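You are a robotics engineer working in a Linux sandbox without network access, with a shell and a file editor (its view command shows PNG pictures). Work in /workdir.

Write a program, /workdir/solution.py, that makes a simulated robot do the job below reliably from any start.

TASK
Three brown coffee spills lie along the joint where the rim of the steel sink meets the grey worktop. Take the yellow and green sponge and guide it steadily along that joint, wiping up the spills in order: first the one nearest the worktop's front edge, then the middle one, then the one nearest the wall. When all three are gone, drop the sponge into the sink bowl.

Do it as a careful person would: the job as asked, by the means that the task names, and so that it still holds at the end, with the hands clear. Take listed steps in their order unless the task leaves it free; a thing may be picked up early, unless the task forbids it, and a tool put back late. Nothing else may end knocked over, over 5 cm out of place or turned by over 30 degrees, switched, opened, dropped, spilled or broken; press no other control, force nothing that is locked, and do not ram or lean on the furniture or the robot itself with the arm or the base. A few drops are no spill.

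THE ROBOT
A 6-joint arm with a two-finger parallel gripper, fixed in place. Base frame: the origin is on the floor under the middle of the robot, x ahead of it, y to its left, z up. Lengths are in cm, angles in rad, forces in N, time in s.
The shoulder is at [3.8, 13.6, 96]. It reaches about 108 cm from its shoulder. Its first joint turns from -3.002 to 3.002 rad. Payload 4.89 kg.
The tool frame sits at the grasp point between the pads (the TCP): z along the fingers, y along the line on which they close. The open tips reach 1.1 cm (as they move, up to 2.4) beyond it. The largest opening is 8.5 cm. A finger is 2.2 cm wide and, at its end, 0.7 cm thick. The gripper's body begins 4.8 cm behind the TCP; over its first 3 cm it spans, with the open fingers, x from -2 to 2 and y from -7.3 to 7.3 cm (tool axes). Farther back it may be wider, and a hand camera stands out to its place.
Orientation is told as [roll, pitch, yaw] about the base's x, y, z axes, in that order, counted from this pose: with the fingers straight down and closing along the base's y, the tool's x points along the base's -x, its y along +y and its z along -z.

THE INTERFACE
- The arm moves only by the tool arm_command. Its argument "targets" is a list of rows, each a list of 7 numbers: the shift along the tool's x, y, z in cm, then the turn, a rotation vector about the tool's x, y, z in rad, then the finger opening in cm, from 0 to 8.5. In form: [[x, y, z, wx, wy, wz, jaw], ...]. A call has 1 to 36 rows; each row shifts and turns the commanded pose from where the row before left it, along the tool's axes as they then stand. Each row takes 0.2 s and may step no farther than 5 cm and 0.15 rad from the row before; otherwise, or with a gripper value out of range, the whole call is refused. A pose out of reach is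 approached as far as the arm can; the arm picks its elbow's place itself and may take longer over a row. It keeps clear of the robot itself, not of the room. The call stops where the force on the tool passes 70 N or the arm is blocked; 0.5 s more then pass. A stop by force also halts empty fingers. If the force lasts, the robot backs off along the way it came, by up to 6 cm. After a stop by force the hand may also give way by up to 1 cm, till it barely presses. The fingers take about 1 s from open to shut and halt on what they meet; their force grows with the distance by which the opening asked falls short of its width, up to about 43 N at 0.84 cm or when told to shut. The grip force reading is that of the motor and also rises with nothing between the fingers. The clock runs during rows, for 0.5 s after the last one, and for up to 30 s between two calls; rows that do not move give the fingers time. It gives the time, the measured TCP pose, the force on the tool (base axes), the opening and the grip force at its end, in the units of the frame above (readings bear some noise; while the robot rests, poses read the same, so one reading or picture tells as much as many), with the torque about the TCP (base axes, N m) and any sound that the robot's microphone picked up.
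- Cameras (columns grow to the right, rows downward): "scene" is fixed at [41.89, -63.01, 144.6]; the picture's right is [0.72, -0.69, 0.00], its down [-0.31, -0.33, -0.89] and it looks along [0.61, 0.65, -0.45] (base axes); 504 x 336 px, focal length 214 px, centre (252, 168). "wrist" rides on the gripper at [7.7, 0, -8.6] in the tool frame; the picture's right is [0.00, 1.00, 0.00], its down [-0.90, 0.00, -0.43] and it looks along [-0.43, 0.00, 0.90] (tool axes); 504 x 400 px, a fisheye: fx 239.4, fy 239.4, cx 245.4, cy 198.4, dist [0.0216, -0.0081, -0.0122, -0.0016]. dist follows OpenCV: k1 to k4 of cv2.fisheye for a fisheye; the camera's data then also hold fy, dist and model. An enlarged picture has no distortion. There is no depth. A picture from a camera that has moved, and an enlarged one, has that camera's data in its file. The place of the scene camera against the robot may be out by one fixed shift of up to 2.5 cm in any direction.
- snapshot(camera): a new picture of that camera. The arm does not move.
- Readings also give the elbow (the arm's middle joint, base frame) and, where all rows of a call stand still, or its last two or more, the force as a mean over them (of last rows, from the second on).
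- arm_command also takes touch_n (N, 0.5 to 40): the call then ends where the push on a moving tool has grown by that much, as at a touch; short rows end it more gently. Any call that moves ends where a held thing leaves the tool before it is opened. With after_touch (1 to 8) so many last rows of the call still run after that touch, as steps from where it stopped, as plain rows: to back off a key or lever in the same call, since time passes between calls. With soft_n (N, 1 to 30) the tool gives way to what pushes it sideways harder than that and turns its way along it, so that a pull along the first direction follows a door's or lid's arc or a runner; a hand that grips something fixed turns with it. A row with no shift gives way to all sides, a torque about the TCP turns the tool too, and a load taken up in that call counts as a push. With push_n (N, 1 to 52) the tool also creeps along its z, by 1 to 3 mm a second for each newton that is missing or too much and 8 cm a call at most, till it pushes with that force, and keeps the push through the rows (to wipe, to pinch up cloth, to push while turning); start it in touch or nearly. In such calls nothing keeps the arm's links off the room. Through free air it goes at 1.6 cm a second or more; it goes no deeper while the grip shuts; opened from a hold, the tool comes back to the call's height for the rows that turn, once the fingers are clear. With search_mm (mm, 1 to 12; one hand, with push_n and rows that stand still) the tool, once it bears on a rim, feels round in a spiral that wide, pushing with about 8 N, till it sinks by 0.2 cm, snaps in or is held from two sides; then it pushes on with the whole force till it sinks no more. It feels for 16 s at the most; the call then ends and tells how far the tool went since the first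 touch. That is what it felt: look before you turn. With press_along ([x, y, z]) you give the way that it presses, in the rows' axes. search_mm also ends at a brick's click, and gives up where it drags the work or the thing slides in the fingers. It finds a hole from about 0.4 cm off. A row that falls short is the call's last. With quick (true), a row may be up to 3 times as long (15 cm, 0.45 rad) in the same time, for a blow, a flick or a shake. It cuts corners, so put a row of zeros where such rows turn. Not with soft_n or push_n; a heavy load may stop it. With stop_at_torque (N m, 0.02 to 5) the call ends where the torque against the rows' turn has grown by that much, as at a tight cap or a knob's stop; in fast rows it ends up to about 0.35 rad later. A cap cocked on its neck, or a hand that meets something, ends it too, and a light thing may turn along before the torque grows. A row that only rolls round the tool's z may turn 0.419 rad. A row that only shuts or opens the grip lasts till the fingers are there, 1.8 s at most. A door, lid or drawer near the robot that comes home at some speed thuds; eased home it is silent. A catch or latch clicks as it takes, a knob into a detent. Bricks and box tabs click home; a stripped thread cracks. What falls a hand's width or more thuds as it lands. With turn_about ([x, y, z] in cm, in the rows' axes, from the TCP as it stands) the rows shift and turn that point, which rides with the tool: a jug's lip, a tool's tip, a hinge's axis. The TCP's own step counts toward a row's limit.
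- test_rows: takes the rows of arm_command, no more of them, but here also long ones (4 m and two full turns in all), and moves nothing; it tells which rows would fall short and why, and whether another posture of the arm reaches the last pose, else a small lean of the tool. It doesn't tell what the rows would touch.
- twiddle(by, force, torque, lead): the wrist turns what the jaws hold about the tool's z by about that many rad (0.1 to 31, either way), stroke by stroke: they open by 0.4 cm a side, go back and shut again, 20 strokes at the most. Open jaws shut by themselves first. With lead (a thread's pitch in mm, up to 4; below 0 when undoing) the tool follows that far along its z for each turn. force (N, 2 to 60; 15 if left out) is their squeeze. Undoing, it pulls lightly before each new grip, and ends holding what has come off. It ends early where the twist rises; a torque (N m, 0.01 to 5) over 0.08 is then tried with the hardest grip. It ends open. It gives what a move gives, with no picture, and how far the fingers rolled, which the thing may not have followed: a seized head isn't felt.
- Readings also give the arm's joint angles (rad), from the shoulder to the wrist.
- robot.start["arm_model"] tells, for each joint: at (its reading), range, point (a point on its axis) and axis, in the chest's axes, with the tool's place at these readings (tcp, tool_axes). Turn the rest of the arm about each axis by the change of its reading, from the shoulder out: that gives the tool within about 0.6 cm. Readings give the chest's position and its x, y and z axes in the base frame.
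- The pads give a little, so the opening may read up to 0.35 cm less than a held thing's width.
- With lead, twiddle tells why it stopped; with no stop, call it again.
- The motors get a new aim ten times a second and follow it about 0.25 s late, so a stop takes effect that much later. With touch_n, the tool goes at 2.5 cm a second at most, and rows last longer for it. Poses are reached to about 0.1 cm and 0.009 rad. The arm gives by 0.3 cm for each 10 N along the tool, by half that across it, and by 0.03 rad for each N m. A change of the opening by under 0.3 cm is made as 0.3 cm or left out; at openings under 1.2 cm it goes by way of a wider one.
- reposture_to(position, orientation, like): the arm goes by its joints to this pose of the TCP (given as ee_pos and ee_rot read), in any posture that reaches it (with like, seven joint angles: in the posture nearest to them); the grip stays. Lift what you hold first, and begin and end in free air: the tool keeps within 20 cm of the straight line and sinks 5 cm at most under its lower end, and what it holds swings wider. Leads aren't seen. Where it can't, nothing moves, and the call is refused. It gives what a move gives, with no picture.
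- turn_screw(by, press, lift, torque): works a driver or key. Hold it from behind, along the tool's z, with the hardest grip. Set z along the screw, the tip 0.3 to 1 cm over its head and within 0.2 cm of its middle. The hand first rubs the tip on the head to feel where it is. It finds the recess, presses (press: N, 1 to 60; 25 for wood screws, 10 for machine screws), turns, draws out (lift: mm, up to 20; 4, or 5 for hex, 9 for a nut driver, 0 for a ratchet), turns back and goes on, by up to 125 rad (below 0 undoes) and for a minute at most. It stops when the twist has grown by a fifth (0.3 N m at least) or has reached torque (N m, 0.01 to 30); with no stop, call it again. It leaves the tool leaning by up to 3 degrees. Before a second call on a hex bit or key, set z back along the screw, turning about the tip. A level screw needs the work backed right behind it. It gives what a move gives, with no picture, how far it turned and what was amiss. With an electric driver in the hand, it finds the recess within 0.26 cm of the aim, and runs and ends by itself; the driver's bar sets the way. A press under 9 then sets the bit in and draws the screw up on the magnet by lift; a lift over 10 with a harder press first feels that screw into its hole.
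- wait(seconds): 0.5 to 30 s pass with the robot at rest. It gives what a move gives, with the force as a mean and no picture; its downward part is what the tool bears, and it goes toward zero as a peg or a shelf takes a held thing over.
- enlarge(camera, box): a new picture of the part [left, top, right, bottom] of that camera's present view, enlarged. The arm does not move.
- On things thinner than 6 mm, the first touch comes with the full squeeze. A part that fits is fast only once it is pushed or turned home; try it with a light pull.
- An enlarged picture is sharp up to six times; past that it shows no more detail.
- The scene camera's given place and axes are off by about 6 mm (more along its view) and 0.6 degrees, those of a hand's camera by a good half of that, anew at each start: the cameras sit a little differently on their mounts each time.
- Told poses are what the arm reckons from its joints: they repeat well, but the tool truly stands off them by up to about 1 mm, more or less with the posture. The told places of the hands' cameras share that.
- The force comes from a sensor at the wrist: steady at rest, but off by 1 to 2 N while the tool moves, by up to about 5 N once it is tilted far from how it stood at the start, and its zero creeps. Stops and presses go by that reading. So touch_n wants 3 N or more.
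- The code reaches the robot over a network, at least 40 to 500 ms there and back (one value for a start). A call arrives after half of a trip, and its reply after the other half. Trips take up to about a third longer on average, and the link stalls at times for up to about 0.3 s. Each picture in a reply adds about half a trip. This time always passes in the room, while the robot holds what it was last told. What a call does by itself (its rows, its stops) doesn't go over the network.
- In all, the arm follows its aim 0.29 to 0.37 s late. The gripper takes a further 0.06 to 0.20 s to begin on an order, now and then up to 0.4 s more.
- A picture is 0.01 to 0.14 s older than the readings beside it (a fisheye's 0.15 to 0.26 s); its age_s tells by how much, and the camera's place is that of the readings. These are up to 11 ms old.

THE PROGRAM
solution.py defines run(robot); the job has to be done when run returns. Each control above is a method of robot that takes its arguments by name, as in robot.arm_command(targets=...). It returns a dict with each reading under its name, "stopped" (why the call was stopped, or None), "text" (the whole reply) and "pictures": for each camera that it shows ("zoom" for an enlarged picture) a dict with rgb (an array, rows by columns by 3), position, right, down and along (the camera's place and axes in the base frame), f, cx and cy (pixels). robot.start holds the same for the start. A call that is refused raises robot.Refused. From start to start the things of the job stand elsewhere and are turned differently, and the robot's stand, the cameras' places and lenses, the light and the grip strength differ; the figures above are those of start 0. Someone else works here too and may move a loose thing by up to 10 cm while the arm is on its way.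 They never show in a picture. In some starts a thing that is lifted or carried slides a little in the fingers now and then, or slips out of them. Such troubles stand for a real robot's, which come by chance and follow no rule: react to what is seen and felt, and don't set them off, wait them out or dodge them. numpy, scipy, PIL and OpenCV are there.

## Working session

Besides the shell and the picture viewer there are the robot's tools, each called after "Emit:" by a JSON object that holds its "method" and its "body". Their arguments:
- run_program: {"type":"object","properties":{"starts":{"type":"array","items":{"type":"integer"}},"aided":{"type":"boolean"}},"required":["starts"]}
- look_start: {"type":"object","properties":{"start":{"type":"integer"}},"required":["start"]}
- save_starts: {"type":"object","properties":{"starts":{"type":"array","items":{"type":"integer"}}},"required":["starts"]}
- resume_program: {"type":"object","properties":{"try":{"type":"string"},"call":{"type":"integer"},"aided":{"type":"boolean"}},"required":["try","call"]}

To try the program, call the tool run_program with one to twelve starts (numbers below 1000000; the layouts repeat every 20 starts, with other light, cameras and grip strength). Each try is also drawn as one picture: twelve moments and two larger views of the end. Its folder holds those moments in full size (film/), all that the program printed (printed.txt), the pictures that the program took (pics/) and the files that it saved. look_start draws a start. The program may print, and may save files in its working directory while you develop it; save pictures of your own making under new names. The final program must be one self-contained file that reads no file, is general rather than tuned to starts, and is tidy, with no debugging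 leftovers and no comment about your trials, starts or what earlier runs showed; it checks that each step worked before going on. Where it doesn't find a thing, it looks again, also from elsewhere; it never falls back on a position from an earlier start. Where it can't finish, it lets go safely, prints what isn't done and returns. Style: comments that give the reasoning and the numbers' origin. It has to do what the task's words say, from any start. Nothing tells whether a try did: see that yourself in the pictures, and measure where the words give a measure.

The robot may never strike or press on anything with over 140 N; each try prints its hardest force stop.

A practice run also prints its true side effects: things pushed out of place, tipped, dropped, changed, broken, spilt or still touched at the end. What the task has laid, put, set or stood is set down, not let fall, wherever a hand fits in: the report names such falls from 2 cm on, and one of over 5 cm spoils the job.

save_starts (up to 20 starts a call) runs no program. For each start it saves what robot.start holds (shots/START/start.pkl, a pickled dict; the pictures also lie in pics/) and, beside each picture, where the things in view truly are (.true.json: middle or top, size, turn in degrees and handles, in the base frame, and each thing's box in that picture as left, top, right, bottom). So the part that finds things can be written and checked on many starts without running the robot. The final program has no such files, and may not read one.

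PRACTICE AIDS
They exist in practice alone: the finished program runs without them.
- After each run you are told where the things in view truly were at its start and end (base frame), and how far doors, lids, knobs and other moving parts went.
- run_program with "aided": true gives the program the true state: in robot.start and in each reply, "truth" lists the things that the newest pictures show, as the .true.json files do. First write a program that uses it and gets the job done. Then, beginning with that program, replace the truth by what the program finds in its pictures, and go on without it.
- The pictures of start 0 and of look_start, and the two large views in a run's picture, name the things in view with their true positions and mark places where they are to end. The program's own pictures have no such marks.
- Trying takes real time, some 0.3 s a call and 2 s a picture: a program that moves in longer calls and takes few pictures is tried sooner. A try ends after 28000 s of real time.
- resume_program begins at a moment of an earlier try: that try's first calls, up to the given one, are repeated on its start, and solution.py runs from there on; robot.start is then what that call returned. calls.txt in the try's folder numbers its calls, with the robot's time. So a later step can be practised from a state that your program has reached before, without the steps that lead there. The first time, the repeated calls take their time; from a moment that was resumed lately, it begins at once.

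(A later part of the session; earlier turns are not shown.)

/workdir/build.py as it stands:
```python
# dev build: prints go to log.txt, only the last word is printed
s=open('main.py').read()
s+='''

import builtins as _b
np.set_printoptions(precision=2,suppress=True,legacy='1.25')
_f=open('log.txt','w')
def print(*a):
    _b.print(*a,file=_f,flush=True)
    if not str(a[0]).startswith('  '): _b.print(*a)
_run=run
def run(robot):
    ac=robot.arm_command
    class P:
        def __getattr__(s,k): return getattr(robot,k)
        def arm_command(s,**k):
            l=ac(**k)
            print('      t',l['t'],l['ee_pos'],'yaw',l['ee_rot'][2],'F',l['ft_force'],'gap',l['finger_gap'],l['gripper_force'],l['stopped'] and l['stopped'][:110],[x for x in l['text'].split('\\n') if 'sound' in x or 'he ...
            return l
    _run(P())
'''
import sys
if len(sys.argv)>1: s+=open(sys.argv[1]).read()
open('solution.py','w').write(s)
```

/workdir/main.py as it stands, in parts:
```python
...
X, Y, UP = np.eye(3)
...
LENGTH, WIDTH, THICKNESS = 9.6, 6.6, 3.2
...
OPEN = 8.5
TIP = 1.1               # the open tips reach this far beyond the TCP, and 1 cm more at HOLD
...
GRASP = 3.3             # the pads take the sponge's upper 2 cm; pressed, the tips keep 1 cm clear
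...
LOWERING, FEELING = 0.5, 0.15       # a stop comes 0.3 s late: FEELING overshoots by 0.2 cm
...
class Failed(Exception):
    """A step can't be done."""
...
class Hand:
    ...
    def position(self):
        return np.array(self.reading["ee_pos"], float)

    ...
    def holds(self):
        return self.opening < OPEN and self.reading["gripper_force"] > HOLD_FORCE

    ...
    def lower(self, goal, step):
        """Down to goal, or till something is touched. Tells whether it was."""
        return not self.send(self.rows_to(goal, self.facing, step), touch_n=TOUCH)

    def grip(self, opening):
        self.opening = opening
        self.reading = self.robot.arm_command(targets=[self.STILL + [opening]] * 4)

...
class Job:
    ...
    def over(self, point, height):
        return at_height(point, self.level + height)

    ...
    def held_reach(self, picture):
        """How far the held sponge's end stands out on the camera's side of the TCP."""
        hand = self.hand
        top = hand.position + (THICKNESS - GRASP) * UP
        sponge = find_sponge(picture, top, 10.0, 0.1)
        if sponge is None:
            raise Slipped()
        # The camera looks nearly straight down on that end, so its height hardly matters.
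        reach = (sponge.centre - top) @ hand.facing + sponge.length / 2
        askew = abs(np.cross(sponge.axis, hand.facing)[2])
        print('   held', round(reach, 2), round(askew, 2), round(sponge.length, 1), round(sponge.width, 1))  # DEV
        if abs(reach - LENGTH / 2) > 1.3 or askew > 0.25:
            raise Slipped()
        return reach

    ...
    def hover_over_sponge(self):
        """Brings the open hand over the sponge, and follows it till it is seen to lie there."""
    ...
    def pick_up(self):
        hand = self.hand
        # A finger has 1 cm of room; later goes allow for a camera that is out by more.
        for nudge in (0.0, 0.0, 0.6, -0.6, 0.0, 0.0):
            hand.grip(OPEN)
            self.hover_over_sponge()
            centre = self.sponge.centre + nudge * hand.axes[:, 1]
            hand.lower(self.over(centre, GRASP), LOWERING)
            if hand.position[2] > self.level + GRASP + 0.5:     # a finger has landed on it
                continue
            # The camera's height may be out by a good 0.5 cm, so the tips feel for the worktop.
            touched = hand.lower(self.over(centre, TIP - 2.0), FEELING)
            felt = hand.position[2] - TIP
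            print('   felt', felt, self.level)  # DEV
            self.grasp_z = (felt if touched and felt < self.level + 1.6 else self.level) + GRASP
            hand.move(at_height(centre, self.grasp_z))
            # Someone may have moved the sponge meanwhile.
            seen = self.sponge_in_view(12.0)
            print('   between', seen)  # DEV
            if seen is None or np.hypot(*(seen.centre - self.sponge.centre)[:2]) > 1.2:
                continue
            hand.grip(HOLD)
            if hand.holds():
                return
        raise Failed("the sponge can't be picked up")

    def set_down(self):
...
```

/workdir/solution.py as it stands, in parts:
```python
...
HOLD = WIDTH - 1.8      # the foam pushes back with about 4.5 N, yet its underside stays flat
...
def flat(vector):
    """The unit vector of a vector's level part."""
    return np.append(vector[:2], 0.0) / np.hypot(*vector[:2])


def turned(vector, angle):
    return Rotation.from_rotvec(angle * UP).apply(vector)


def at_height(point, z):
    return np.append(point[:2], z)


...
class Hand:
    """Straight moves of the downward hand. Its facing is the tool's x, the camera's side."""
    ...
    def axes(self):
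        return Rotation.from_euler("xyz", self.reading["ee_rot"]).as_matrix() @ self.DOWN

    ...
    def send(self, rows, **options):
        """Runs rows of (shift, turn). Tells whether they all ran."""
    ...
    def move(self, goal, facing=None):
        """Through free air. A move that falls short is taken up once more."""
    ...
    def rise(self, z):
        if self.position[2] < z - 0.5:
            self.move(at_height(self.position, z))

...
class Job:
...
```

View /tmp/m.png

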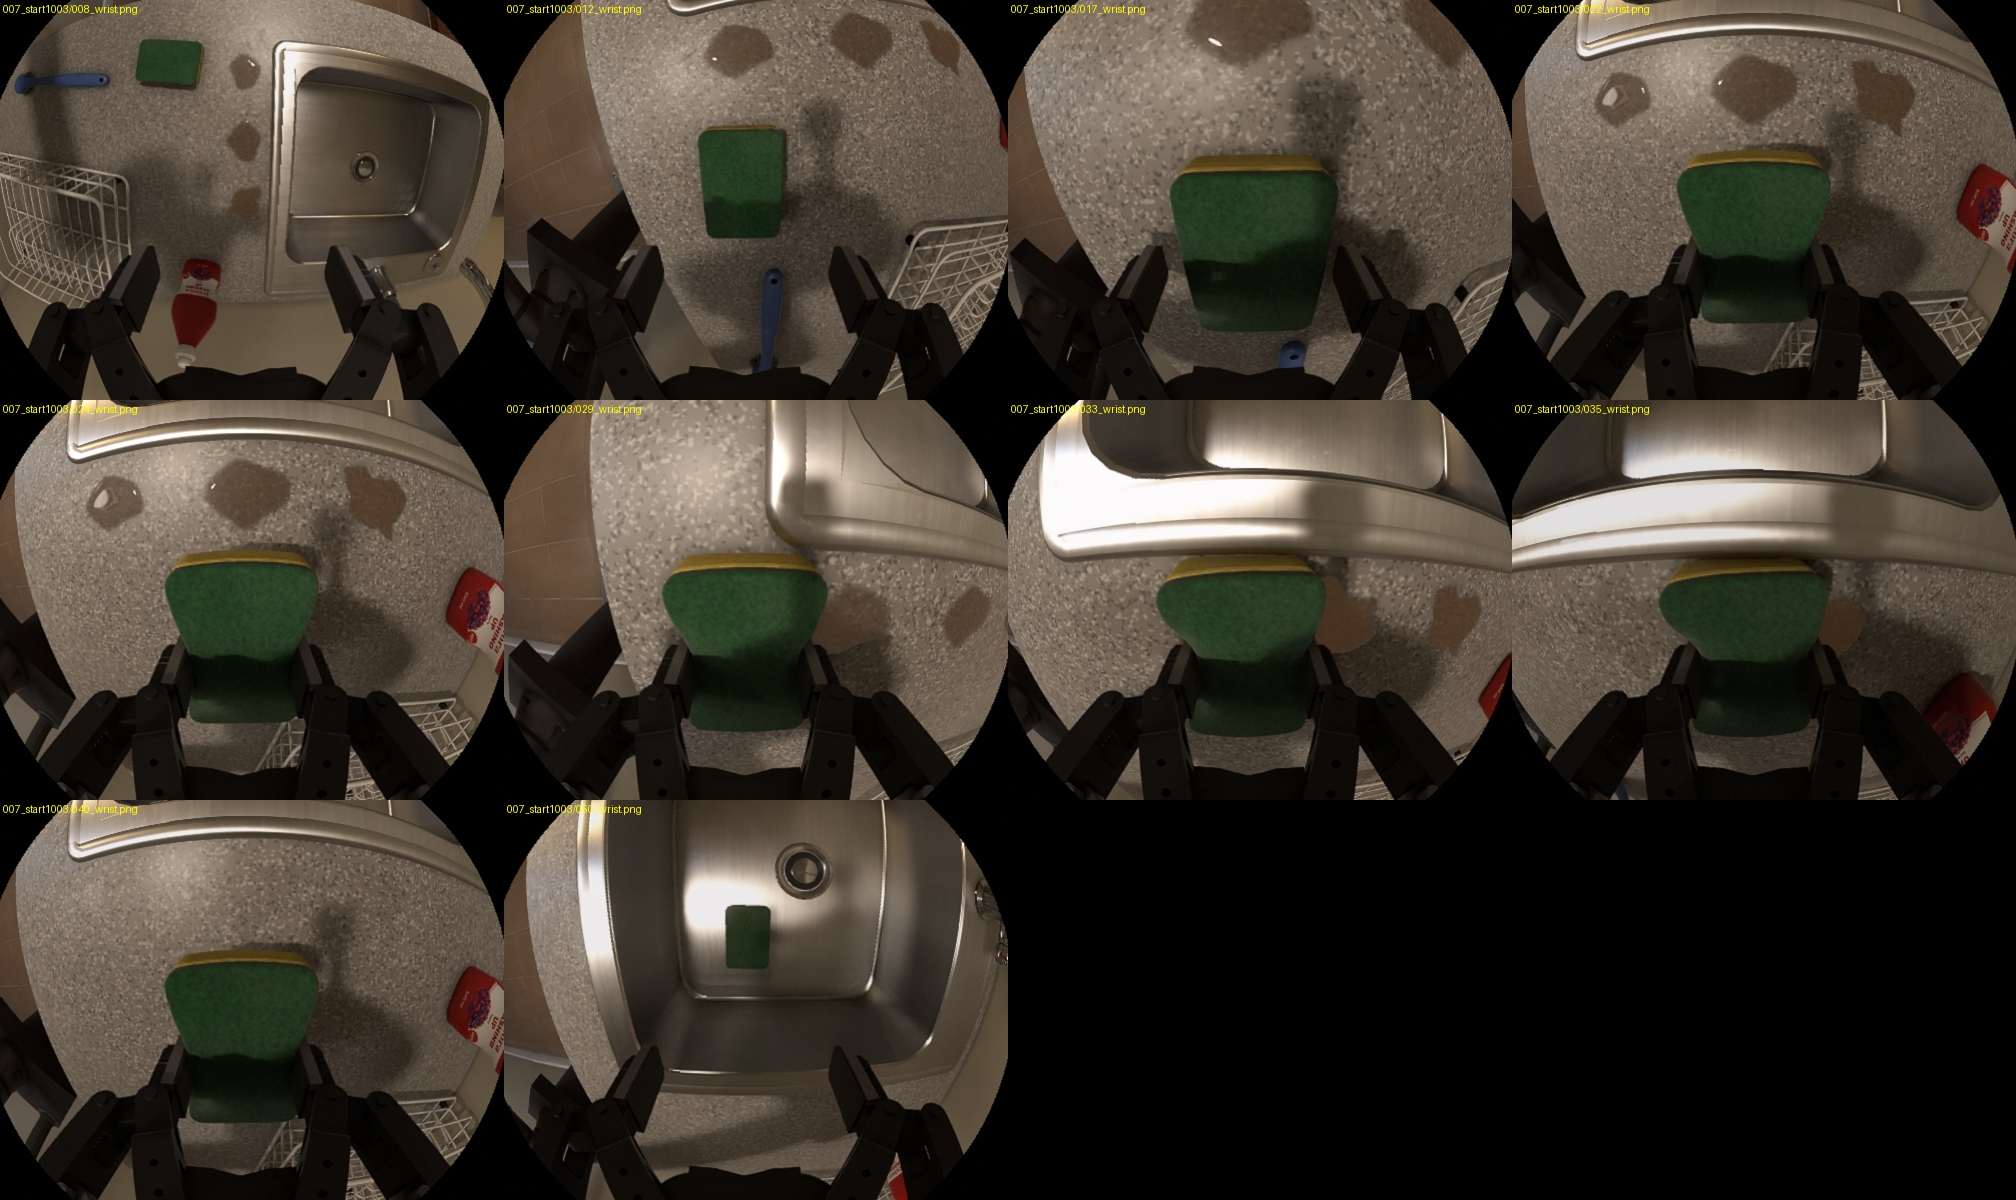

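```bash
cd /workdir && cp main.py main_v1.py && python - <<'E'
s=open('main.py').read()
def rep(a,b):
    global s
    assert s.count(a)==1,(a,s.count(a))
    s=s.replace(a,b)
rep('''        top = hand.position + (THICKNESS - GRASP) * UP
''','''        top = self.over(hand.position, THICKNESS + hand.position[2] - self.grasp_z)
''')
rep('''            hand.grip(OPEN)
            self.hover_over_sponge()
''','''            self.hover_over_sponge()
''')
rep('''            if hand.holds():
                return
        raise Failed("the sponge can't be picked up")''','''            if hand.holds():
                return
            hand.grip(OPEN)
        raise Failed("the sponge can't be picked up")''')
rep('''            # The camera's height may be out by a good 0.5 cm, so the tips feel for the worktop.
            touched = hand.lower(self.over(centre, TIP - 2.0), FEELING)
''','''            # The camera's height may be out by 1 cm and more, so the tips feel for the worktop.
            touched = hand.lower(self.over(centre, TIP - 2.5), FEELING)
''')
rep("felt < self.level + 1.6 else","felt < self.level + 2.0 else")
open('main.py','w').write(s)
E
cat > inj.py <<'E'

# ---- practice-only fault injection
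import os, json
_n=int(open('/workdir/scen_i.txt').read()) if os.path.exists('/workdir/scen_i.txt') else 0
print('cwd',os.getcwd(),_n)
try: open('/workdir/scen_i.txt','w').write(str(_n+1))
except Exception as e: print('nowrite',e)
def run(robot): print(list(robot.start.keys()))
E
python build.py inj.py
```

```text
(no output)
```

Emit:
{"method": "run_program", "body": {"starts": [20,21], "aided": true}}

```text
start 20: the program ran to its end; ended at 0 s after 0 calls; force stops 0; side effects: none; picture: runs/008_start20/film.png
truly, at the start (base frame, cm): sponge middle [50.1, -15.3, 92.6]; sink bowl middle [93.8, 2.6, 75.2], turned -135.0 degrees
truly, at the end (base frame, cm): sponge middle [50.1, -15.3, 92.6]; sink bowl middle [93.8, 2.6, 75.2], turned -135.0 degrees
cwd /workdir/runs/008_start20 1
['stopped', 'text', 't', 'ee_pos', 'ee_rot', 'ft_force', 'ft_torque', 'finger_gap', 'gripper_force', 'joint angles', 'elbow', 'chest position', 'chest axes', 'truth', 'pictures', 'arm_model']

start 21: the program ran to its end; ended at 0 s after 0 calls; force stops 0; side effects: none; picture: runs/008_start21/film.png
truly, at the start (base frame, cm): sponge middle [52.0, -12.8, 92.6]; sink bowl middle [93.8, 2.6, 75.2], turned -135.0 degrees; washing-up liquid middle [79.3, -39.2, 102.2], turned -147.0 degrees
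truly, at the end (base frame, cm): sponge middle [52.0, -12.8, 92.6]; sink bowl middle [93.8, 2.6, 75.2], turned -135.0 degrees; washing-up liquid middle [79.3, -39.2, 102.2], turned -147.0 degrees
cwd /workdir/runs/008_start21 0
['stopped', 'text', 't', 'ee_pos', 'ee_rot', 'ft_force', 'ft_torque', 'finger_gap', 'gripper_force', 'joint angles', 'elbow', 'chest position', 'chest axes', 'truth', 'pictures', 'arm_model']
```

```bash
cd /workdir && rm scen_i.txt && cat > inj.py <<'E'

# ---- practice-only fault injection, chosen by the start number
import os
_start=int(os.getcwd().split('start')[-1])
_U=np.array([1,1,0])/2**.5;_V=np.array([1,-1,0])/2**.5
exec(open('/workdir/scen.py').read())
_S=SCEN[_start]
def run(robot):
    print('scenario',_S)
    th={t['name']:t for t in robot.start['truth']}
    bowl=np.array(th['sink bowl']['centre']);bowl[2]=91
    sp=th['sponge'];c=np.array(sp['corners'],float)
    e=[c[1]-c[0],c[2]-c[1]];ax=flat(max(e,key=lambda v:np.hypot(*v[:2])));cen=np.array(sp['centre'])
    st={'last':robot.start,'n':0,'held':0,'snap':0,'done':set()}
    def cf(p): return np.round([(p-bowl)@_U,(p-bowl)@_V,p[2]-91],1)
    def raw():
        h=Hand(robot);h.reading=st['last'];return h
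    def shift_sponge(u,v,yaw,tilt=0.0):
        """u, v: new place in the counter frame; yaw: of its axis from u, degrees"""
        h=raw();p0,f0=h.position,h.facing
        f=ax if ax@(0.5*_U-_V)>0 else -ax
        h.rise(103);h.move(at_height(cen,103),f);h.move(at_height(cen,94.3));h.grip(HOLD);h.move(at_height(cen,100))
        g=turned(_U,np.radians(yaw));g=g if g@(0.5*_U-_V)>0 else -g
        q=bowl+u*_U+v*_V
        h.move(at_height(q,100),g)
        if tilt:
            h.move(at_height(q,103),g)
            n=10;h.send([[0,0,0,tilt/n,0,0]]*n);h.lower(at_height(h.position,h.position[2]),1) if 0 else None
            d=h.axes.T@np.array([0,0,-0.5]);h.send([[*d,0,0,0]]*12,touch_n=4);print('   tilted',h.position,h.reading['stopped'])
            h.grip(OPEN);d=h.axes.T@np.array([0,0,1.0]);h.send([[0,0,-1,0,0,0]]*5+[[*d,0,0,0]]*8)
            h.move(at_height(q,112),g)
        else:
            h.lower(at_height(q,93.8),0.5);h.grip(OPEN)
        h.rise(max(103,p0[2]));h.move(at_height(p0,max(103,p0[2])),f0);h.move(p0,f0)
        st['last']=h.reading;print('INJECT moved to',u,v,yaw)
    class P:
        def __getattr__(s,k): return getattr(robot,k)
        def snapshot(s,**k):
            r=robot.snapshot(**k);st['snap']+=1
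            for t in r.get('truth',[]):
                if t['name']=='sponge': print('      true sponge',cf(np.array(t['centre'])),'top',t['top_z'])
            if _S[0]=='move' and st['snap']==_S[1]: shift_sponge(*_S[2:])
            return r
        def arm_command(s,targets,**k):
            holding=st['last']['gripper_force']>2 and targets[0][6]<8
            if _S[0]=='move' and _S[1]==0 and st['n']==0: shift_sponge(*_S[2:])
            st['n']+=1;st['held']+=holding
            ev=[e for e in _S[1:] if holding and _S[0]=='held' and e[0]==st['held']]
            if ev:
                _,kind,frac,*a=ev[0];m=int(len(targets)*frac)
                if m: st['last']=robot.arm_command(targets=targets[:m],**k)
                print('INJECT',kind,'at',cf(np.array(st['last']['ee_pos'])))
                if kind=='fall':
                    rest=(targets[m:]+[[0]*7]*5)[:5]
                    robot.arm_command(targets=[r[:6]+[8.5] for r in rest])
                    z=st['last']['ee_pos'][2]
                    up=[[0,0,-1,0,0,0,8.5]]*(3 if 91<z<97 else 0)
                    l=robot.arm_command(targets=up+[[0]*6+[targets[0][6]]]*4);l['stopped']='the held thing left the tool'
                else:
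                    h=raw();h.opening=targets[0][6];p0=h.position;f0=h.facing
                    h.lower(at_height(p0,94.0),0.5);h.grip(OPEN)
                    dx,dz,pitch=a
                    h.send([[dx/4,0,-dz/4,0,pitch/4,0]]*4);h.grip(targets[0][6]);print('   regrip',h.reading['gripper_force'])
                    try: h.send([[0,0,-1,0,0,0]]*3);h.move(p0+(dz if p0[2]<96 else 0)*UP,f0)
                    except Slipped: print('   fell out')
                    l=robot.arm_command(targets=targets[m:],**k)
            else:
                l=robot.arm_command(targets=targets,**k)
            st['last']=l;return l
    if _S[0]=='offset':
        hr=Job.held_reach;cnt=[0]
        def bad(self,p):
            cnt[0]+=1
            return hr(self,p)+(_S[2] if cnt[0] in _S[1] else 0)
        Job.held_reach=bad
        global track_slack
    _run2(P())
E
sed -i 's/^import sys$/s+="\\n_run2=run\\n"\nimport sys/' build.py && tail -6 build.py
cat > scen.py <<'E'
SCEN={
 # held calls: 1 rise, 2 to look, 3 look again, 4 to lane, 5 lower, 6 press, 7-9 strokes, 10 rise, 11 to look, 12 to bowl, 13 lower
 100:('held',(1,'fall',0.5)),
 101:('held',(2,'fall',0.4)),
 102:('held',(4,'fall',0.0)),
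 103:('held',(4,'fall',0.6)),
 104:('held',(8,'fall',0.5)),
 105:('held',(11,'fall',0.0)),
 106:('held',(12,'fall',0.15)),
 107:('held',(12,'fall',0.3)),
 108:('held',(12,'fall',0.6)),
 109:('held',(13,'fall',0.3)),
 110:('move',3,-32,-17.5,20),
 111:('move',4,-45,-9,70),
}
E
python build.py inj.py && python -c "import ast;ast.parse(open('solution.py').read())"
```

```text
    _run(P())
'''
s+="\n_run2=run\n"
import sys
if len(sys.argv)>1: s+=open(sys.argv[1]).read()
open('solution.py','w').write(s)
```

Emit:
{"method": "run_program", "body": {"starts": [100,101,102,103,104,105,106,107,108,109,110,111], "aided": true}}

```text
start 100: the program ran to its end; ended at 113 s after 53 calls; force stops 0; side effects: none; picture: runs/009_start100/film.png
truly, at the start (base frame, cm): sponge middle [50.1, -15.3, 92.6]; sink bowl middle [93.8, 2.6, 75.2], turned -135.0 degrees
truly, at the end (base frame, cm): sponge middle [81.7, -1.2, 75.6]; sink bowl middle [93.8, 2.6, 75.2], turned -135.0 degrees; tap spout middle [104.8, -8.4, 118.2], turned to 0.0 degrees (shut 0.0, open 60.0); washing-up liquid middle [79.3, -39.2, 102.2], turned -147.0 degrees
truly, parts that move: tap spout turns from 0 (shut) to 60 (open) degrees: 0 at the start, 0 to 0 on the way, 0 at the end; tap lever turns from 0 (shut) to 40 (open) degrees: 0 at the start, 0 to 0 on the way, 0 at the end
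scenario ('held', (1, 'fall', 0.5))
INJECT fall at [-43.8 -18.4   7.6]
The sponge slipped.
Done: the three spills are wiped up and the sponge lies in the bowl.

start 101: the program ran to its end; ended at 106 s after 53 calls; force stops 0; side effects: none; picture: runs/009_start101/film.png
truly, at the start (base frame, cm): sponge middle [52.0, -12.8, 92.6]; sink bowl middle [93.8, 2.6, 75.2], turned -135.0 degrees; dish rack middle [48.2, -56.2, 97.3], turned -147.0 degrees; dish brush middle [32.6, -29.3, 93.0], turned -147.0 degrees; washing-up liquid middle [79.3, -39.2, 102.2], turned -147.0 degrees
truly, at the end (base frame, cm): sponge middle [81.2, -1.4, 75.6]; sink bowl middle [93.8, 2.6, 75.2], turned -135.0 degrees; tap spout middle [104.8, -8.4, 118.2], turned to 0.0 degrees (shut 0.0, open 60.0); washing-up liquid middle [79.3, -39.2, 102.2], turned -147.0 degrees
truly, parts that move: tap spout turns from 0 (shut) to 60 (open) degrees: 0 at the start, 0 to 0 on the way, 0 at the end; tap lever turns from 0 (shut) to 40 (open) degrees: 0 at the start, 0 to 0 on the way, 0 at the end; right sink unit sink cupboard door turns from 0 (shut) to 94 (open) degrees: 0 at the start, 0 to 0 on the way, 0 at the end
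scenario ('held', (2, 'fall', 0.4))
INJECT fall at [-39.9 -12.1   9.2]
The sponge slipped.
Done: the three spills are wiped up and the sponge lies in the bowl.

start 102: the program ran to its end; ended at 117 s after 55 calls; force stops 0; side effects: none; picture: runs/009_start102/film.png
truly, at the start (base frame, cm): sponge middle [54.3, -25.7, 92.6]; sink bowl middle [97.3, -8.0, 75.2], turned -135.0 degrees
truly, at the end (base frame, cm): sponge middle [85.8, -10.6, 75.6]; sink bowl middle [97.3, -8.0, 75.2], turned -135.0 degrees; tap spout middle [108.3, -19.0, 118.2], turned to 0.0 degrees (shut 0.0, open 60.0); washing-up liquid middle [82.8, -49.8, 102.2], turned -147.0 degrees
truly, parts that move: tap spout turns from 0 (shut) to 60 (open) degrees: 0 at the start, 0 to 0 on the way, 0 at the end; tap lever turns from 0 (shut) to 40 (open) degrees: 0 at the start, 0 to 0 on the way, 0 at the end
scenario ('held', (4, 'fall', 0.0))
INJECT fall at [-38.4  -6.4  10.4]
The sponge slipped.
Done: the three spills are wiped up and the sponge lies in the bowl.

start 103: the program ran to its end; ended at 113 s after 56 calls; force stops 0; side effects: none; picture: runs/009_start103/film.png
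truly, at the start (base frame, cm): sponge middle [57.4, -20.6, 92.6]; sink bowl middle [100.8, -4.4, 75.2], turned -135.0 degrees; dish brush middle [39.7, -36.4, 93.0], turned -147.0 degrees; dish rack middle [55.3, -63.3, 97.3], turned -147.0 degrees
truly, at the end (base frame, cm): sponge middle [89.9, -8.0, 75.6]; sink bowl middle [100.8, -4.4, 75.2], turned -135.0 degrees; tap spout middle [111.8, -15.4, 118.2], turned to 0.0 degrees (shut 0.0, open 60.0); washing-up liquid middle [86.4, -46.3, 102.2], turned -147.0 degrees
truly, parts that move: tap spout turns from 0 (shut) to 60 (open) degrees: 0 at the start, 0 to 0 on the way, 0 at the end; tap lever turns from 0 (shut) to 40 (open) degrees: 0 at the start, 0 to 0 on the way, 0 at the end; right sink unit sink cupboard door turns from 0 (shut) to 94 (open) degrees: 0 at the start, 0 to 0 on the way, 0 at the end
scenario ('held', (4, 'fall', 0.6))
INJECT fall at [-33.6 -18.5   7.3]
The sponge slipped.
Done: the three spills are wiped up and the sponge lies in the bowl.

start 104: the program ran to its end; ended at 144 s after 60 calls; force stops 0; side effects: none; picture: runs/009_start104/film.png
truly, at the start (base frame, cm): sponge middle [57.1, -21.4, 92.6]; sink bowl middle [100.8, -4.4, 75.2], turned -135.0 degrees; dish brush middle [39.7, -36.4, 93.0], turned -147.0 degrees; dish rack middle [55.3, -63.3, 97.3], turned -147.0 degrees
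truly, at the end (base frame, cm): sponge middle [89.3, -7.9, 75.6]; sink bowl middle [100.8, -4.4, 75.2], turned -135.0 degrees; tap spout middle [111.8, -15.4, 118.2], turned to 0.0 degrees (shut 0.0, open 60.0); washing-up liquid middle [86.4, -46.3, 102.2], turned -147.0 degrees
truly, parts that move: tap spout turns from 0 (shut) to 60 (open) degrees: 0 at the start, 0 to 0 on the way, 0 at the end; tap lever turns from 0 (shut) to 40 (open) degrees: 0 at the start, 0 to 0 on the way, 0 at the end; right sink unit sink cupboard door turns from 0 (shut) to 94 (open) degrees: 0 at the start, 0 to 0 on the way, 0 at the end
scenario ('held', (8, 'fall', 0.5))
INJECT fall at [-31.7  -3.8   3. ]
The sponge slipped.
Done: the three spills are wiped up and the sponge lies in the bowl.

start 105: the program ran to its end; ended at 115 s after 53 calls; force stops 0; side effects: none; picture: runs/009_start105/film.png
truly, at the start (base frame, cm): sponge middle [52.5, -20.8, 92.6]; sink bowl middle [93.8, -4.4, 75.2], turned -135.0 degrees
truly, at the end (base frame, cm): sponge middle [82.6, -8.1, 75.6]; sink bowl middle [93.8, -4.4, 75.2], turned -135.0 degrees; tap spout middle [104.8, -15.4, 118.2], turned to 0.0 degrees (shut 0.0, open 60.0); washing-up liquid middle [79.3, -46.3, 102.2], turned -147.0 degrees
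truly, parts that move: tap spout turns from 0 (shut) to 60 (open) degrees: 0 at the start, 0 to 0 on the way, 0 at the end; tap lever turns from 0 (shut) to 40 (open) degrees: 0 at the start, 0 to 0 on the way, 0 at the end
scenario ('held', (11, 'fall', 0.0))
INJECT fall at [-31.3  10.5  10.1]
The sponge slipped.
Done: the three spills are wiped up and the sponge lies in the bowl.

start 106: the program ran to its end; ended at 129 s after 58 calls; force stops 0; side effects: none; picture: runs/009_start106/film.png
truly, at the start (base frame, cm): sponge middle [51.8, -20.8, 92.6]; sink bowl middle [93.8, -4.4, 75.2], turned -135.0 degrees; dish brush middle [32.6, -36.4, 93.0], turned -147.0 degrees; washing-up liquid middle [79.3, -46.3, 102.2], turned -147.0 degrees; dish rack middle [48.2, -63.3, 97.3], turned -147.0 degrees
truly, at the end (base frame, cm): sponge middle [81.3, -8.5, 75.6]; sink bowl middle [93.8, -4.4, 75.2], turned -135.0 degrees; tap spout middle [104.8, -15.4, 118.2], turned to 0.0 degrees (shut 0.0, open 60.0); washing-up liquid middle [79.3, -46.3, 102.2], turned -147.0 degrees
truly, parts that move: tap spout turns from 0 (shut) to 60 (open) degrees: 0 at the start, 0 to 0 on the way, 0 at the end; tap lever turns from 0 (shut) to 40 (open) degrees: 0 at the start, 0 to 0 on the way, 0 at the end; right sink unit sink cupboard door turns from 0 (shut) to 94 (open) degrees: 0 at the start, 0 to 0 on the way, 0 at the end
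scenario ('held', (12, 'fall', 0.15))
INJECT fall at [-34.8  -6.5   9.5]
The sponge slipped.
Done: the three spills are wiped up and the sponge lies in the bowl.

start 107: the program ran to its end; ended at 106 s after 55 calls; force stops 0; side effects: none; picture: runs/009_start107/film.png
truly, at the start (base frame, cm): sponge middle [44.6, -20.1, 92.6]; sink bowl middle [86.7, -4.4, 75.2], turned -135.0 degrees; tap spout middle [97.7, -15.4, 118.2], turned to 0.0 degrees (shut 0.0, open 60.0)
truly, at the end (base frame, cm): sponge middle [75.2, -9.2, 75.6]; sink bowl middle [86.7, -4.4, 75.2], turned -135.0 degrees; tap spout middle [97.7, -15.4, 118.2], turned to 0.0 degrees (shut 0.0, open 60.0); washing-up liquid middle [72.2, -46.3, 102.2], turned -147.0 degrees
truly, parts that move: tap spout turns from 0 (shut) to 60 (open) degrees: 0 at the start, 0 to 0 on the way, 0 at the end; tap lever turns from 0 (shut) to 40 (open) degrees: 0 at the start, 0 to 0 on the way, 0 at the end
scenario ('held', (12, 'fall', 0.3))
INJECT fall at [-29.7  -6.3  10.2]
The sponge slipped.
Done: the three spills are wiped up and the sponge lies in the bowl.

start 108: the program ran to its end; ended at 82 s after 40 calls; force stops 0; side effects: none; picture: runs/009_start108/film.png
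truly, at the start (base frame, cm): sponge middle [55.2, -19.7, 92.6]; sink bowl middle [97.3, -0.9, 75.2], turned -135.0 degrees; dish brush middle [36.2, -32.9, 93.0], turned -147.0 degrees; dish rack middle [51.7, -59.7, 97.3], turned -147.0 degrees; washing-up liquid middle [82.8, -42.7, 102.2], turned -147.0 degrees
truly, at the end (base frame, cm): sponge middle [82.4, -8.7, 75.6]; sink bowl middle [97.3, -0.9, 75.2], turned -135.0 degrees; tap spout middle [108.3, -11.9, 118.2], turned to 0.0 degrees (shut 0.0, open 60.0); washing-up liquid middle [82.8, -42.7, 102.2], turned -147.0 degrees
truly, parts that move: tap spout turns from 0 (shut) to 60 (open) degrees: 0 at the start, 0 to 0 on the way, 0 at the end; tap lever turns from 0 (shut) to 40 (open) degrees: 0 at the start, 0 to 0 on the way, 0 at the end
scenario ('held', (12, 'fall', 0.6))
INJECT fall at [-20.6  -6.   10.2]
The sponge slipped.
Done: the three spills are wiped up and the sponge lies in the bowl.

start 109: the program ran to its end; ended at 81 s after 41 calls; force stops 0; side effects: none; picture: runs/009_start109/film.png
truly, at the start (base frame, cm): sponge middle [49.2, -19.6, 92.6]; sink bowl middle [90.2, -0.9, 75.2], turned -135.0 degrees; dish brush middle [29.1, -32.9, 93.0], turned -147.0 degrees; dish rack middle [44.7, -59.7, 97.3], turned -147.0 degrees
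truly, at the end (base frame, cm): sponge middle [81.0, -3.8, 75.6]; sink bowl middle [90.2, -0.9, 75.2], turned -135.0 degrees; tap spout middle [101.2, -11.9, 118.2], turned to 0.0 degrees (shut 0.0, open 60.0); washing-up liquid middle [75.8, -42.7, 102.2], turned -147.0 degrees
truly, parts that move: tap spout turns from 0 (shut) to 60 (open) degrees: 0 at the start, 0 to 0 on the way, 0 at the end; tap lever turns from 0 (shut) to 40 (open) degrees: 0 at the start, 0 to 0 on the way, 0 at the end
scenario ('held', (13, 'fall', 0.3))
INJECT fall at [-10.9  -6.    5.1]
The sponge slipped.
Done: the three spills are wiped up and the sponge lies in the bowl.

start 110: the program ran to its end; ended at 112 s after 55 calls; force stops 0; side effects: none; picture: runs/009_start110/film.png
truly, at the start (base frame, cm): sponge middle [46.5, -25.6, 92.6]; sink bowl middle [90.2, -8.0, 75.2], turned -135.0 degrees
truly, at the end (base frame, cm): sponge middle [78.5, -10.9, 75.6]; sink bowl middle [90.2, -8.0, 75.2], turned -135.0 degrees; tap spout middle [101.2, -19.0, 118.2], turned to 0.0 degrees (shut 0.0, open 60.0); washing-up liquid middle [75.8, -49.8, 102.2], turned -147.0 degrees
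truly, parts that move: tap spout turns from 0 (shut) to 60 (open) degrees: 0 at the start, 0 to 0 on the way, 0 at the end; tap lever turns from 0 (shut) to 40 (open) degrees: 0 at the start, 0 to 0 on the way, 0 at the end
scenario ('move', 3, -32, -17.5, 20)
INJECT moved to -32 -17.5 20
Done: the three spills are wiped up and the sponge lies in the bowl.

start 111: the program ran to its end; ended at 114 s after 58 calls; force stops 0; side effects: none; picture: runs/009_start111/film.png
truly, at the start (base frame, cm): sponge middle [45.2, -22.3, 92.6]; sink bowl middle [86.7, -4.4, 75.2], turned -135.0 degrees; washing-up liquid middle [72.2, -46.3, 102.2], turned -147.0 degrees; tap spout middle [97.7, -15.4, 118.2], turned to 0.0 degrees (shut 0.0, open 60.0)
truly, at the end (base frame, cm): sponge middle [74.4, -9.1, 75.6]; sink bowl middle [86.7, -4.4, 75.2], turned -135.0 degrees; tap spout middle [97.7, -15.4, 118.2], turned to 0.0 degrees (shut 0.0, open 60.0); washing-up liquid middle [72.2, -46.3, 102.2], turned -147.0 degrees
truly, parts that move: tap spout turns from 0 (shut) to 60 (open) degrees: 0 at the start, 0 to 0 on the way, 0 at the end; tap lever turns from 0 (shut) to 40 (open) degrees: 0 at the start, 0 to 0 on the way, 0 at the end; right sink unit sink cupboard door turns from 0 (shut) to 94 (open) degrees: 0 at the start, 0 to 0 on the way, 0 at the end
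scenario ('move', 4, -45, -9, 70)
INJECT moved to -45 -9 70
Done: the three spills are wiped up and the sponge lies in the bowl.
```

```bash
cd /workdir; for s in 100 101 102 103 104 105 106 107 108 109 110 111; do echo == $s; grep -vE '^      (t |true)' runs/009_start$s/log.txt | sed -e 's/Sponge(centre=array//; s/axis=array//' | cut -c1-130; done
```

```text
== 100
scenario ('held', (1, 'fall', 0.5))
   hover ([ 49.89, -15.41,  94.1 ]), ([0.28, 0.96, 0.  ]), length=9.356634140014648, width=6.275378227233887)
   felt 90.98 90.9
   between ([ 49.92, -15.36,  94.1 ]), ([0.28, 0.96, 0.  ]), length=9.357158660888672, width=6.2819013595581055)
INJECT fall at [-43.8 -18.4   7.6]
The sponge slipped.
   hover ([ 50.21, -15.52,  94.1 ]), ([0.29, 0.96, 0.  ]), length=9.346287727355957, width=6.2974066734313965)
   felt 90.99000000000001 90.9
   between ([ 50.27, -15.44,  94.1 ]), ([0.29, 0.96, 0.  ]), length=9.304693222045898, width=6.25581693649292)
   spills [(-4.1, 4.2, 2.6), (-4.2, 15.5, 2.8), (-4.1, 26.0, 3.7)] [59.08 -1.33 90.9 ] [ 0.71 -0.7   0.  ]
   left [(-4.1, 4.2), (-4.2, 15.5), (-4.1, 26.0)]
   held 4.95 0.0 8.8 5.6
   pressed 0.05999999999998806 [0.2, 0.5, 4.9]
   held 4.81 0.01 9.4 6.1
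   held 4.66 0.0 9.8 6.4
   rest None -0.20000000000000284 [-2.6, 3.1, 6.2]
   held 4.6 0.01 9.8 6.3
   rest None -0.20000000000000284 [-3.2, 2.6, 5.7]
   left []
   bowl ([84.19,  1.25, 94.1 ]), ([0.71, 0.71, 0.  ]), length=4.454775810241699, width=3.0405631065368652)
Done: the three spills are wiped up and the sponge lies in the bowl.
== 101
scenario ('held', (2, 'fall', 0.4))
   hover ([ 52.5 , -13.56,  93.4 ]), ([-0.75,  0.66,  0.  ]), length=9.22635555267334, width=6.2118048667907715)
   felt 90.96000000000001 90.2
   between ([ 52.47, -13.43,  93.4 ]), ([-0.75,  0.66,  0.  ]), length=9.196540832519531, width=6.166315078735352)
INJECT fall at [-39.9 -12.1   9.2]
The sponge slipped.
   hover ([ 57.03, -18.72,  93.4 ]), ([0.02, 1.  , 0.  ]), length=9.234615325927734, width=6.1705732345581055)
   felt 90.95 90.2
   between ([ 57.14, -18.65,  93.4 ]), ([0.01, 1.  , 0.  ]), length=9.19510555267334, width=6.1440348625183105)
   spills [(-4.2, 4.2, 2.4), (-4.2, 15.6, 2.8), (-4.0, 26.0, 3.5)] [58.37 -1.58 90.2 ] [ 0.71 -0.7   0.  ]
   left [(-4.2, 4.2), (-4.2, 15.6), (-4.0, 26.0)]
   held 4.88 0.01 8.7 5.6
   pressed 0.0 [0.1, 0.7, 4.7]
   held 4.74 0.0 9.3 6.1
   held 4.53 0.0 9.5 6.3
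   rest None -0.23000000000000398 [-3.2, 3.1, 5.4]
   held 4.46 0.0 9.5 6.4
   rest None -0.28000000000000114 [-3.0, 3.9, 5.7]
   left []
   bowl ([83.13,  0.96, 93.4 ]), ([0.71, 0.71, 0.  ]), length=4.313355445861816, width=2.899142026901245)
Done: the three spills are wiped up and the sponge lies in the bowl.
== 102
scenario ('held', (4, 'fall', 0.0))
   hover ([ 54.05, -25.59,  94.6 ]), ([-0.99,  0.13,  0.  ]), length=9.271285057067871, width=6.277778148651123)
   felt 90.93 91.4
   between ([ 53.96, -25.46,  94.6 ]), ([-0.99,  0.13,  0.  ]), length=9.191313743591309, width=6.242372512817383)
   spills [(-4.2, 4.6, 2.3), (-4.1, 15.6, 2.9), (-4.0, 26.2, 3.5)] [ 62.9  -11.48  91.4 ] [ 0.71 -0.7   0.  ]
   left [(-4.2, 4.6), (-4.1, 15.6), (-4.0, 26.2)]
   held 5.02 0.01 8.7 5.5
INJECT fall at [-38.4  -6.4  10.4]
The sponge slipped.
   hover ([ 65.25, -27.55,  94.6 ]), ([0.72, 0.69, 0.  ]), length=9.220688819885254, width=6.275857925415039)
   felt 90.89 91.4
   between ([ 65.36, -27.59,  94.6 ]), ([0.71, 0.71, 0.  ]), length=9.121684074401855, width=6.2225422859191895)
   left [(-4.2, 4.6), (-4.1, 15.6), (-4.0, 26.2)]
   held 4.95 0.01 8.7 5.5
   pressed -0.030000000000001137 [-0.8, 0.3, 5.5]
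   held 4.67 0.0 9.3 6.1
   held 4.6 0.01 9.5 6.2
   rest None -0.1799999999999926 [-2.9, 2.6, 6.0]
   held 4.6 0.0 9.5 6.2
   rest None -0.25 [-3.5, 3.3, 6.3]
   left []
   bowl ([88.45, -8.18, 94.6 ]), ([0.68, 0.73, 0.  ]), length=4.425778388977051, width=3.046604871749878)
Done: the three spills are wiped up and the sponge lies in the bowl.
== 103
scenario ('held', (4, 'fall', 0.6))
   hover ([ 57.85, -20.69,  94.6 ]), ([0.82, 0.57, 0.  ]), length=9.32712459564209, width=6.314220905303955)
   felt 90.98 91.4
   between ([ 57.85, -20.58,  94.6 ]), ([0.83, 0.56, 0.  ]), length=9.321630477905273, width=6.285365104675293)
   spills [(-4.1, 4.2, 2.5), (-4.1, 15.3, 2.9), (-4.1, 26.0, 3.7)] [66.85 -8.49 91.4 ] [ 0.71 -0.7   0.  ]
   left [(-4.1, 4.2), (-4.1, 15.3), (-4.1, 26.0)]
   held 5.09 0.01 8.8 5.4
INJECT fall at [-33.6 -18.5   7.3]
The sponge slipped.
   hover ([ 64.1 , -13.18,  94.6 ]), ([0.69, 0.72, 0.  ]), length=9.291620254516602, width=6.2568206787109375)
   felt 90.99000000000001 91.4
   between ([ 64.09, -13.05,  94.6 ]), ([0.71, 0.71, 0.  ]), length=9.192390441894531, width=6.222543716430664)
   left [(-4.1, 4.2), (-4.1, 15.3), (-4.1, 26.0)]
   held 4.97 0.0 8.8 5.5
   pressed 0.03999999999999204 [-0.6, -0.2, 5.0]
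   held 4.74 0.01 9.4 6.0
   held 4.6 0.0 9.6 6.3
   rest None -0.21000000000000796 [-3.7, 3.2, 6.6]
   held 4.65 0.01 9.6 6.2
   rest None -0.1700000000000017 [-3.8, 2.4, 6.0]
   left []
   bowl ([92.58, -5.56, 94.6 ]), ([0.71, 0.71, 0.  ]), length=4.454776763916016, width=3.0405631065368652)
Done: the three spills are wiped up and the sponge lies in the bowl.
== 104
scenario ('held', (8, 'fall', 0.5))
   hover ([ 57.07, -21.28,  94.1 ]), ([0.78, 0.62, 0.  ]), length=9.223264694213867, width=6.230470657348633)
   felt 91.0 90.9
   between ([ 57.21, -21.26,  94.1 ]), ([0.78, 0.62, 0.  ]), length=9.120548248291016, width=6.168862819671631)
   spills [(-4.3, 4.3, 4.3), (-4.2, 15.5, 2.9), (-4.1, 26.1, 3.6)] [66.1  -8.19 90.9 ] [ 0.71 -0.7   0.  ]
   left [(-4.3, 4.3), (-4.2, 15.5), (-4.1, 26.1)]
   held 4.89 0.0 8.7 5.5
   pressed 0.01999999999999602 [-0.8, 0.5, 4.5]
   held 4.67 0.0 9.2 5.9
   held 4.6 0.0 9.4 6.2
   rest None -0.20000000000000284 [-3.5, 3.4, 5.3]
INJECT fall at [-31.7  -3.8   3. ]
The sponge slipped.
   hover ([ 77.07, -25.48,  94.1 ]), ([0.71, 0.71, 0.  ]), length=9.192391395568848, width=6.1518330574035645)
   felt 91.0 90.9
   between ([ 77.23, -25.41,  94.1 ]), ([0.71, 0.71, 0.  ]), length=8.980260848999023, width=6.081121921539307)
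   left [(-4.2, 15.5), (-4.1, 26.1)]
   held 5.02 0.01 8.5 5.4
   pressed 0.07000000000000739 [-1.0, 0.5, 4.8]
   held 4.81 0.02 9.1 6.0
   held 4.74 0.0 9.4 6.2
   rest None -0.18999999999999773 [-3.8, 3.8, 6.2]
   left []
   bowl ([91.5 , -5.28, 94.1 ]), ([0.71, 0.71, 0.  ]), length=4.313355445861816, width=2.9698526859283447)
Done: the three spills are wiped up and the sponge lies in the bowl.
== 105
scenario ('held', (11, 'fall', 0.0))
   hover ([ 52.43, -20.56,  94.6 ]), ([-0.53,  0.85,  0.  ]), length=9.266036987304688, width=6.264152526855469)
   felt 90.99000000000001 91.4
   between ([ 52.34, -20.45,  94.6 ]), ([-0.53,  0.85,  0.  ]), length=9.264385223388672, width=6.211587429046631)
   spills [(-4.1, 4.4, 2.6), (-4.2, 15.4, 2.8), (-4.1, 26.0, 3.6)] [59.48 -8.25 91.4 ] [ 0.71 -0.7   0.  ]
   left [(-4.1, 4.4), (-4.2, 15.4), (-4.1, 26.0)]
   held 5.02 0.01 8.7 5.5
   pressed 0.0 [-0.4, -0.1, 5.2]
   held 4.74 0.01 9.3 6.0
   held 4.6 0.01 9.5 6.2
   rest None -0.23000000000000398 [-3.4, 2.6, 6.0]
   held 4.6 0.0 9.6 6.2
   rest None -0.2400000000000091 [-3.7, 3.1, 6.3]
INJECT fall at [-31.3  10.5  10.1]
The sponge slipped.
   hover ([ 76.58, -31.85,  94.6 ]), ([0.69, 0.72, 0.  ]), length=9.268661499023438, width=6.2367143630981445)
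   felt 90.99000000000001 91.4
   between ([ 76.61, -31.75,  94.6 ]), ([0.7 , 0.72, 0.  ]), length=9.14071273803711, width=6.160642623901367)
   left []
   bowl ([85.16, -5.46, 94.6 ]), ([0.71, 0.71, 0.  ]), length=4.454776763916016, width=2.9698524475097656)
Done: the three spills are wiped up and the sponge lies in the bowl.
== 106
scenario ('held', (12, 'fall', 0.15))
   hover ([ 51.51, -21.11,  93.7 ]), ([0.3 , 0.95, 0.  ]), length=9.314997673034668, width=6.303686141967773)
   felt 91.04 90.5
   between ([ 51.49, -21.01,  93.7 ]), ([0.3 , 0.95, 0.  ]), length=9.30835247039795, width=6.258991241455078)
   spills [(-4.2, 4.4, 2.6), (-4.2, 15.5, 2.9), (-4.0, 26.0, 3.6)] [58.87 -8.52 90.5 ] [ 0.71 -0.71  0.  ]
   left [(-4.2, 4.4), (-4.2, 15.5), (-4.0, 26.0)]
   held 4.95 0.0 8.8 5.7
   pressed -0.010000000000005116 [-0.6, 0.7, 4.8]
   held 4.74 0.0 9.3 6.2
   held 4.59 0.01 9.7 6.4
   rest None -0.2400000000000091 [-2.4, 3.2, 6.1]
   held 4.52 0.01 9.7 6.4
   rest None -0.29999999999999716 [-3.7, 3.2, 6.1]
   left []
INJECT fall at [-34.8  -6.5   9.5]
The sponge slipped.
   bowl ([ 68.54, -20.9 ,  93.7 ]), ([-0.71,  0.71,  0.  ]), length=6.010411262512207, width=4.808328628540039)
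   hover ([ 67.42, -23.24,  93.7 ]), ([0.67, 0.74, 0.  ]), length=9.268879890441895, width=6.466662406921387)
   hover ([ 66.83, -23.  ,  93.7 ]), ([0.67, 0.75, 0.  ]), length=9.240996360778809, width=6.314939975738525)
   felt 91.03 90.5
   between ([ 66.87, -22.93,  93.7 ]), ([0.67, 0.74, 0.  ]), length=9.1618013381958, width=6.282764434814453)
   bowl ([83.74, -6.06, 93.7 ]), ([0.71, 0.71, 0.  ]), length=4.454776763916016, width=3.0405635833740234)
Done: the three spills are wiped up and the sponge lies in the bowl.
== 107
scenario ('held', (12, 'fall', 0.3))
   hover ([ 44.54, -20.17,  94.4 ]), ([-0.07,  1.  ,  0.  ]), length=9.33926773071289, width=6.246133804321289)
   felt 91.01 91.2
   between ([ 44.6 , -20.03,  94.4 ]), ([-0.07,  1.  ,  0.  ]), length=9.399134635925293, width=6.212876796722412)
   spills [(-4.2, 4.4, 2.5), (-4.2, 15.5, 2.9), (-4.0, 26.0, 3.7)] [52.05 -8.22 91.2 ] [ 0.71 -0.71  0.  ]
   left [(-4.2, 4.4), (-4.2, 15.5), (-4.0, 26.0)]
   held 5.09 0.0 8.8 5.5
   pressed 0.03999999999999204 [0.0, -0.1, 4.5]
   held 4.88 0.0 9.4 6.0
   held 4.74 0.0 9.8 6.3
   rest None -0.23000000000000398 [-2.6, 2.7, 6.0]
   held 4.76 0.01 9.7 6.2
   rest None -0.20000000000000284 [-2.4, 2.9, 5.7]
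   left []
INJECT fall at [-29.7  -6.3  10.2]
The sponge slipped.
   bowl ([ 63.33, -18.95,  94.4 ]), ([0.69, 0.73, 0.  ]), length=9.35094165802002, width=6.262521743774414)
   hover ([ 63.23, -19.09,  94.4 ]), ([0.69, 0.72, 0.  ]), length=9.427587509155273, width=6.317241668701172)
   felt 91.29 91.2
   between ([ 63.31, -19.05,  94.4 ]), ([0.69, 0.72, 0.  ]), length=9.535734176635742, width=6.393809795379639)
   bowl ([77.36, -6.19, 94.4 ]), ([0.67, 0.74, 0.  ]), length=4.567448616027832, width=3.0270276069641113)
Done: the three spills are wiped up and the sponge lies in the bowl.
== 108
scenario ('held', (12, 'fall', 0.6))
   hover ([ 55.48, -19.84,  94.3 ]), ([-0.86,  0.51,  0.  ]), length=9.20947551727295, width=6.259698867797852)
   felt 91.03 91.1
   between ([ 55.49, -19.69,  94.3 ]), ([-0.86,  0.51,  0.  ]), length=9.140877723693848, width=6.191094398498535)
   spills [(-4.3, 4.3, 4.1), (-4.2, 15.7, 2.9), (-4.1, 26.1, 3.6)] [62.58 -4.92 91.1 ] [ 0.71 -0.71  0.  ]
   left [(-4.3, 4.3), (-4.2, 15.7), (-4.1, 26.1)]
   held 4.88 0.0 8.6 5.6
   pressed 0.04999999999999716 [0.1, 0.0, 5.0]
   held 4.67 0.0 9.2 6.1
   held 4.53 0.0 9.5 6.2
   rest None -0.1700000000000017 [-3.6, 2.5, 6.0]
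   held 4.53 0.0 9.3 6.2
   rest None -0.04999999999999716 [-3.5, 1.8, 5.4]
   left []
INJECT fall at [-20.6  -6.   10.2]
The sponge slipped.
   bowl ([86.36, -4.28, 94.3 ]), ([0.83, 0.55, 0.  ]), length=4.714949131011963, width=3.0785880088806152)
Done: the three spills are wiped up and the sponge lies in the bowl.
== 109
scenario ('held', (13, 'fall', 0.3))
   hover ([ 49.21, -19.45,  94.4 ]), ([0.81, 0.58, 0.  ]), length=9.264938354492188, width=6.277371883392334)
   felt 91.05000000000001 91.2
   between ([ 49.35, -19.43,  94.4 ]), ([0.81, 0.58, 0.  ]), length=9.21843433380127, width=6.219247341156006)
   spills [(-4.3, 4.7, 2.9), (-4.2, 15.6, 2.8), (-4.1, 26.1, 3.5)] [55.53 -4.61 91.2 ] [ 0.71 -0.7   0.  ]
   left [(-4.3, 4.7), (-4.2, 15.6), (-4.1, 26.1)]
   held 5.02 0.01 8.7 5.5
   pressed -0.07000000000000739 [-0.1, 0.2, 5.6]
   held 4.75 0.01 9.3 6.2
   held 4.67 0.0 9.6 6.2
   rest None -0.20000000000000284 [-2.8, 2.2, 5.4]
   held 4.62 0.01 9.6 6.2
   rest None -0.23000000000000398 [-3.6, 2.4, 5.9]
   left []
INJECT fall at [-10.9  -6.    5.1]
The sponge slipped.
   bowl ([82.22, -1.39, 94.4 ]), ([0.76, 0.65, 0.  ]), length=4.448487281799316, width=2.9623003005981445)
Done: the three spills are wiped up and the sponge lies in the bowl.
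== 110
scenario ('move', 3, -32, -17.5, 20)
INJECT moved to -32 -17.5 20
   hover ([ 55.18, -18.02,  94.3 ]), ([0.43, 0.9 , 0.  ]), length=9.411245346069336, width=6.44900369644165)
   hover ([ 55.63, -18.38,  94.3 ]), ([0.43, 0.9 , 0.  ]), length=9.170526504516602, width=6.307136058807373)
   felt 90.99000000000001 91.1
   between ([ 55.59, -18.28,  94.3 ]), ([0.45, 0.89, 0.  ]), length=9.078435897827148, width=6.260992527008057)
   left [(-4.2, 4.2), (-4.1, 15.4), (-4.0, 26.2)]
   held 4.83 0.05 8.6 5.7
   pressed -0.04000000000000625 [-0.6, -0.4, 4.9]
   held 4.6 0.02 9.3 6.1
   held 4.38 0.01 9.5 6.2
   rest None -0.20000000000000284 [-3.9, 2.1, 5.9]
   held 4.38 0.01 9.5 6.2
   rest None -0.1700000000000017 [-4.1, 2.1, 5.4]
   left []
   bowl ([81.37, -8.58, 94.3 ]), ([0.82, 0.57, 0.  ]), length=4.473006248474121, width=3.0065839290618896)
Done: the three spills are wiped up and the sponge lies in the bowl.
== 111
scenario ('move', 4, -45, -9, 70)
INJECT moved to -45 -9 70
   hover ([ 45.39, -22.24,  94.1 ]), ([-0.39,  0.92,  0.  ]), length=9.270235061645508, width=6.250187873840332)
   felt 90.96000000000001 90.9
   between ([ 47.55, -27.23,  94.1 ]), ([0.9 , 0.43, 0.  ]), length=5.998415470123291, width=4.923276901245117)
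   hover ([ 48.64, -29.66,  94.1 ]), ([-0.43,  0.9 ,  0.  ]), length=9.394147872924805, width=6.1847004890441895)
   hover ([ 48.67, -29.88,  94.1 ]), ([-0.42,  0.91,  0.  ]), length=9.291399955749512, width=6.252664566040039)
   felt 90.96000000000001 90.9
   between ([ 48.7 , -29.76,  94.1 ]), ([-0.43,  0.9 ,  0.  ]), length=9.232394218444824, width=6.178712368011475)
   spills [(-4.3, 4.3, 4.1), (-4.1, 15.6, 2.8), (-3.9, 26.1, 3.6)] [52.07 -8.41 90.9 ] [ 0.71 -0.71  0.  ]
   left [(-4.3, 4.3), (-4.1, 15.6), (-3.9, 26.1)]
   held 4.95 0.0 8.7 5.6
   pressed 0.030000000000001137 [0.2, -0.4, 4.9]
   held 4.74 0.0 9.3 6.1
   held 4.6 0.0 9.5 6.2
   rest None -0.19000000000001194 [-2.7, 2.9, 6.0]
   held 4.67 0.0 9.4 6.2
   rest None -0.14000000000000057 [-3.1, 2.3, 5.5]
   left []
   bowl ([77.23, -6.11, 94.1 ]), ([0.71, 0.71, 0.  ]), length=4.525486469268799, width=3.0405631065368652)
Done: the three spills are wiped up and the sponge lies in the bowl.
```

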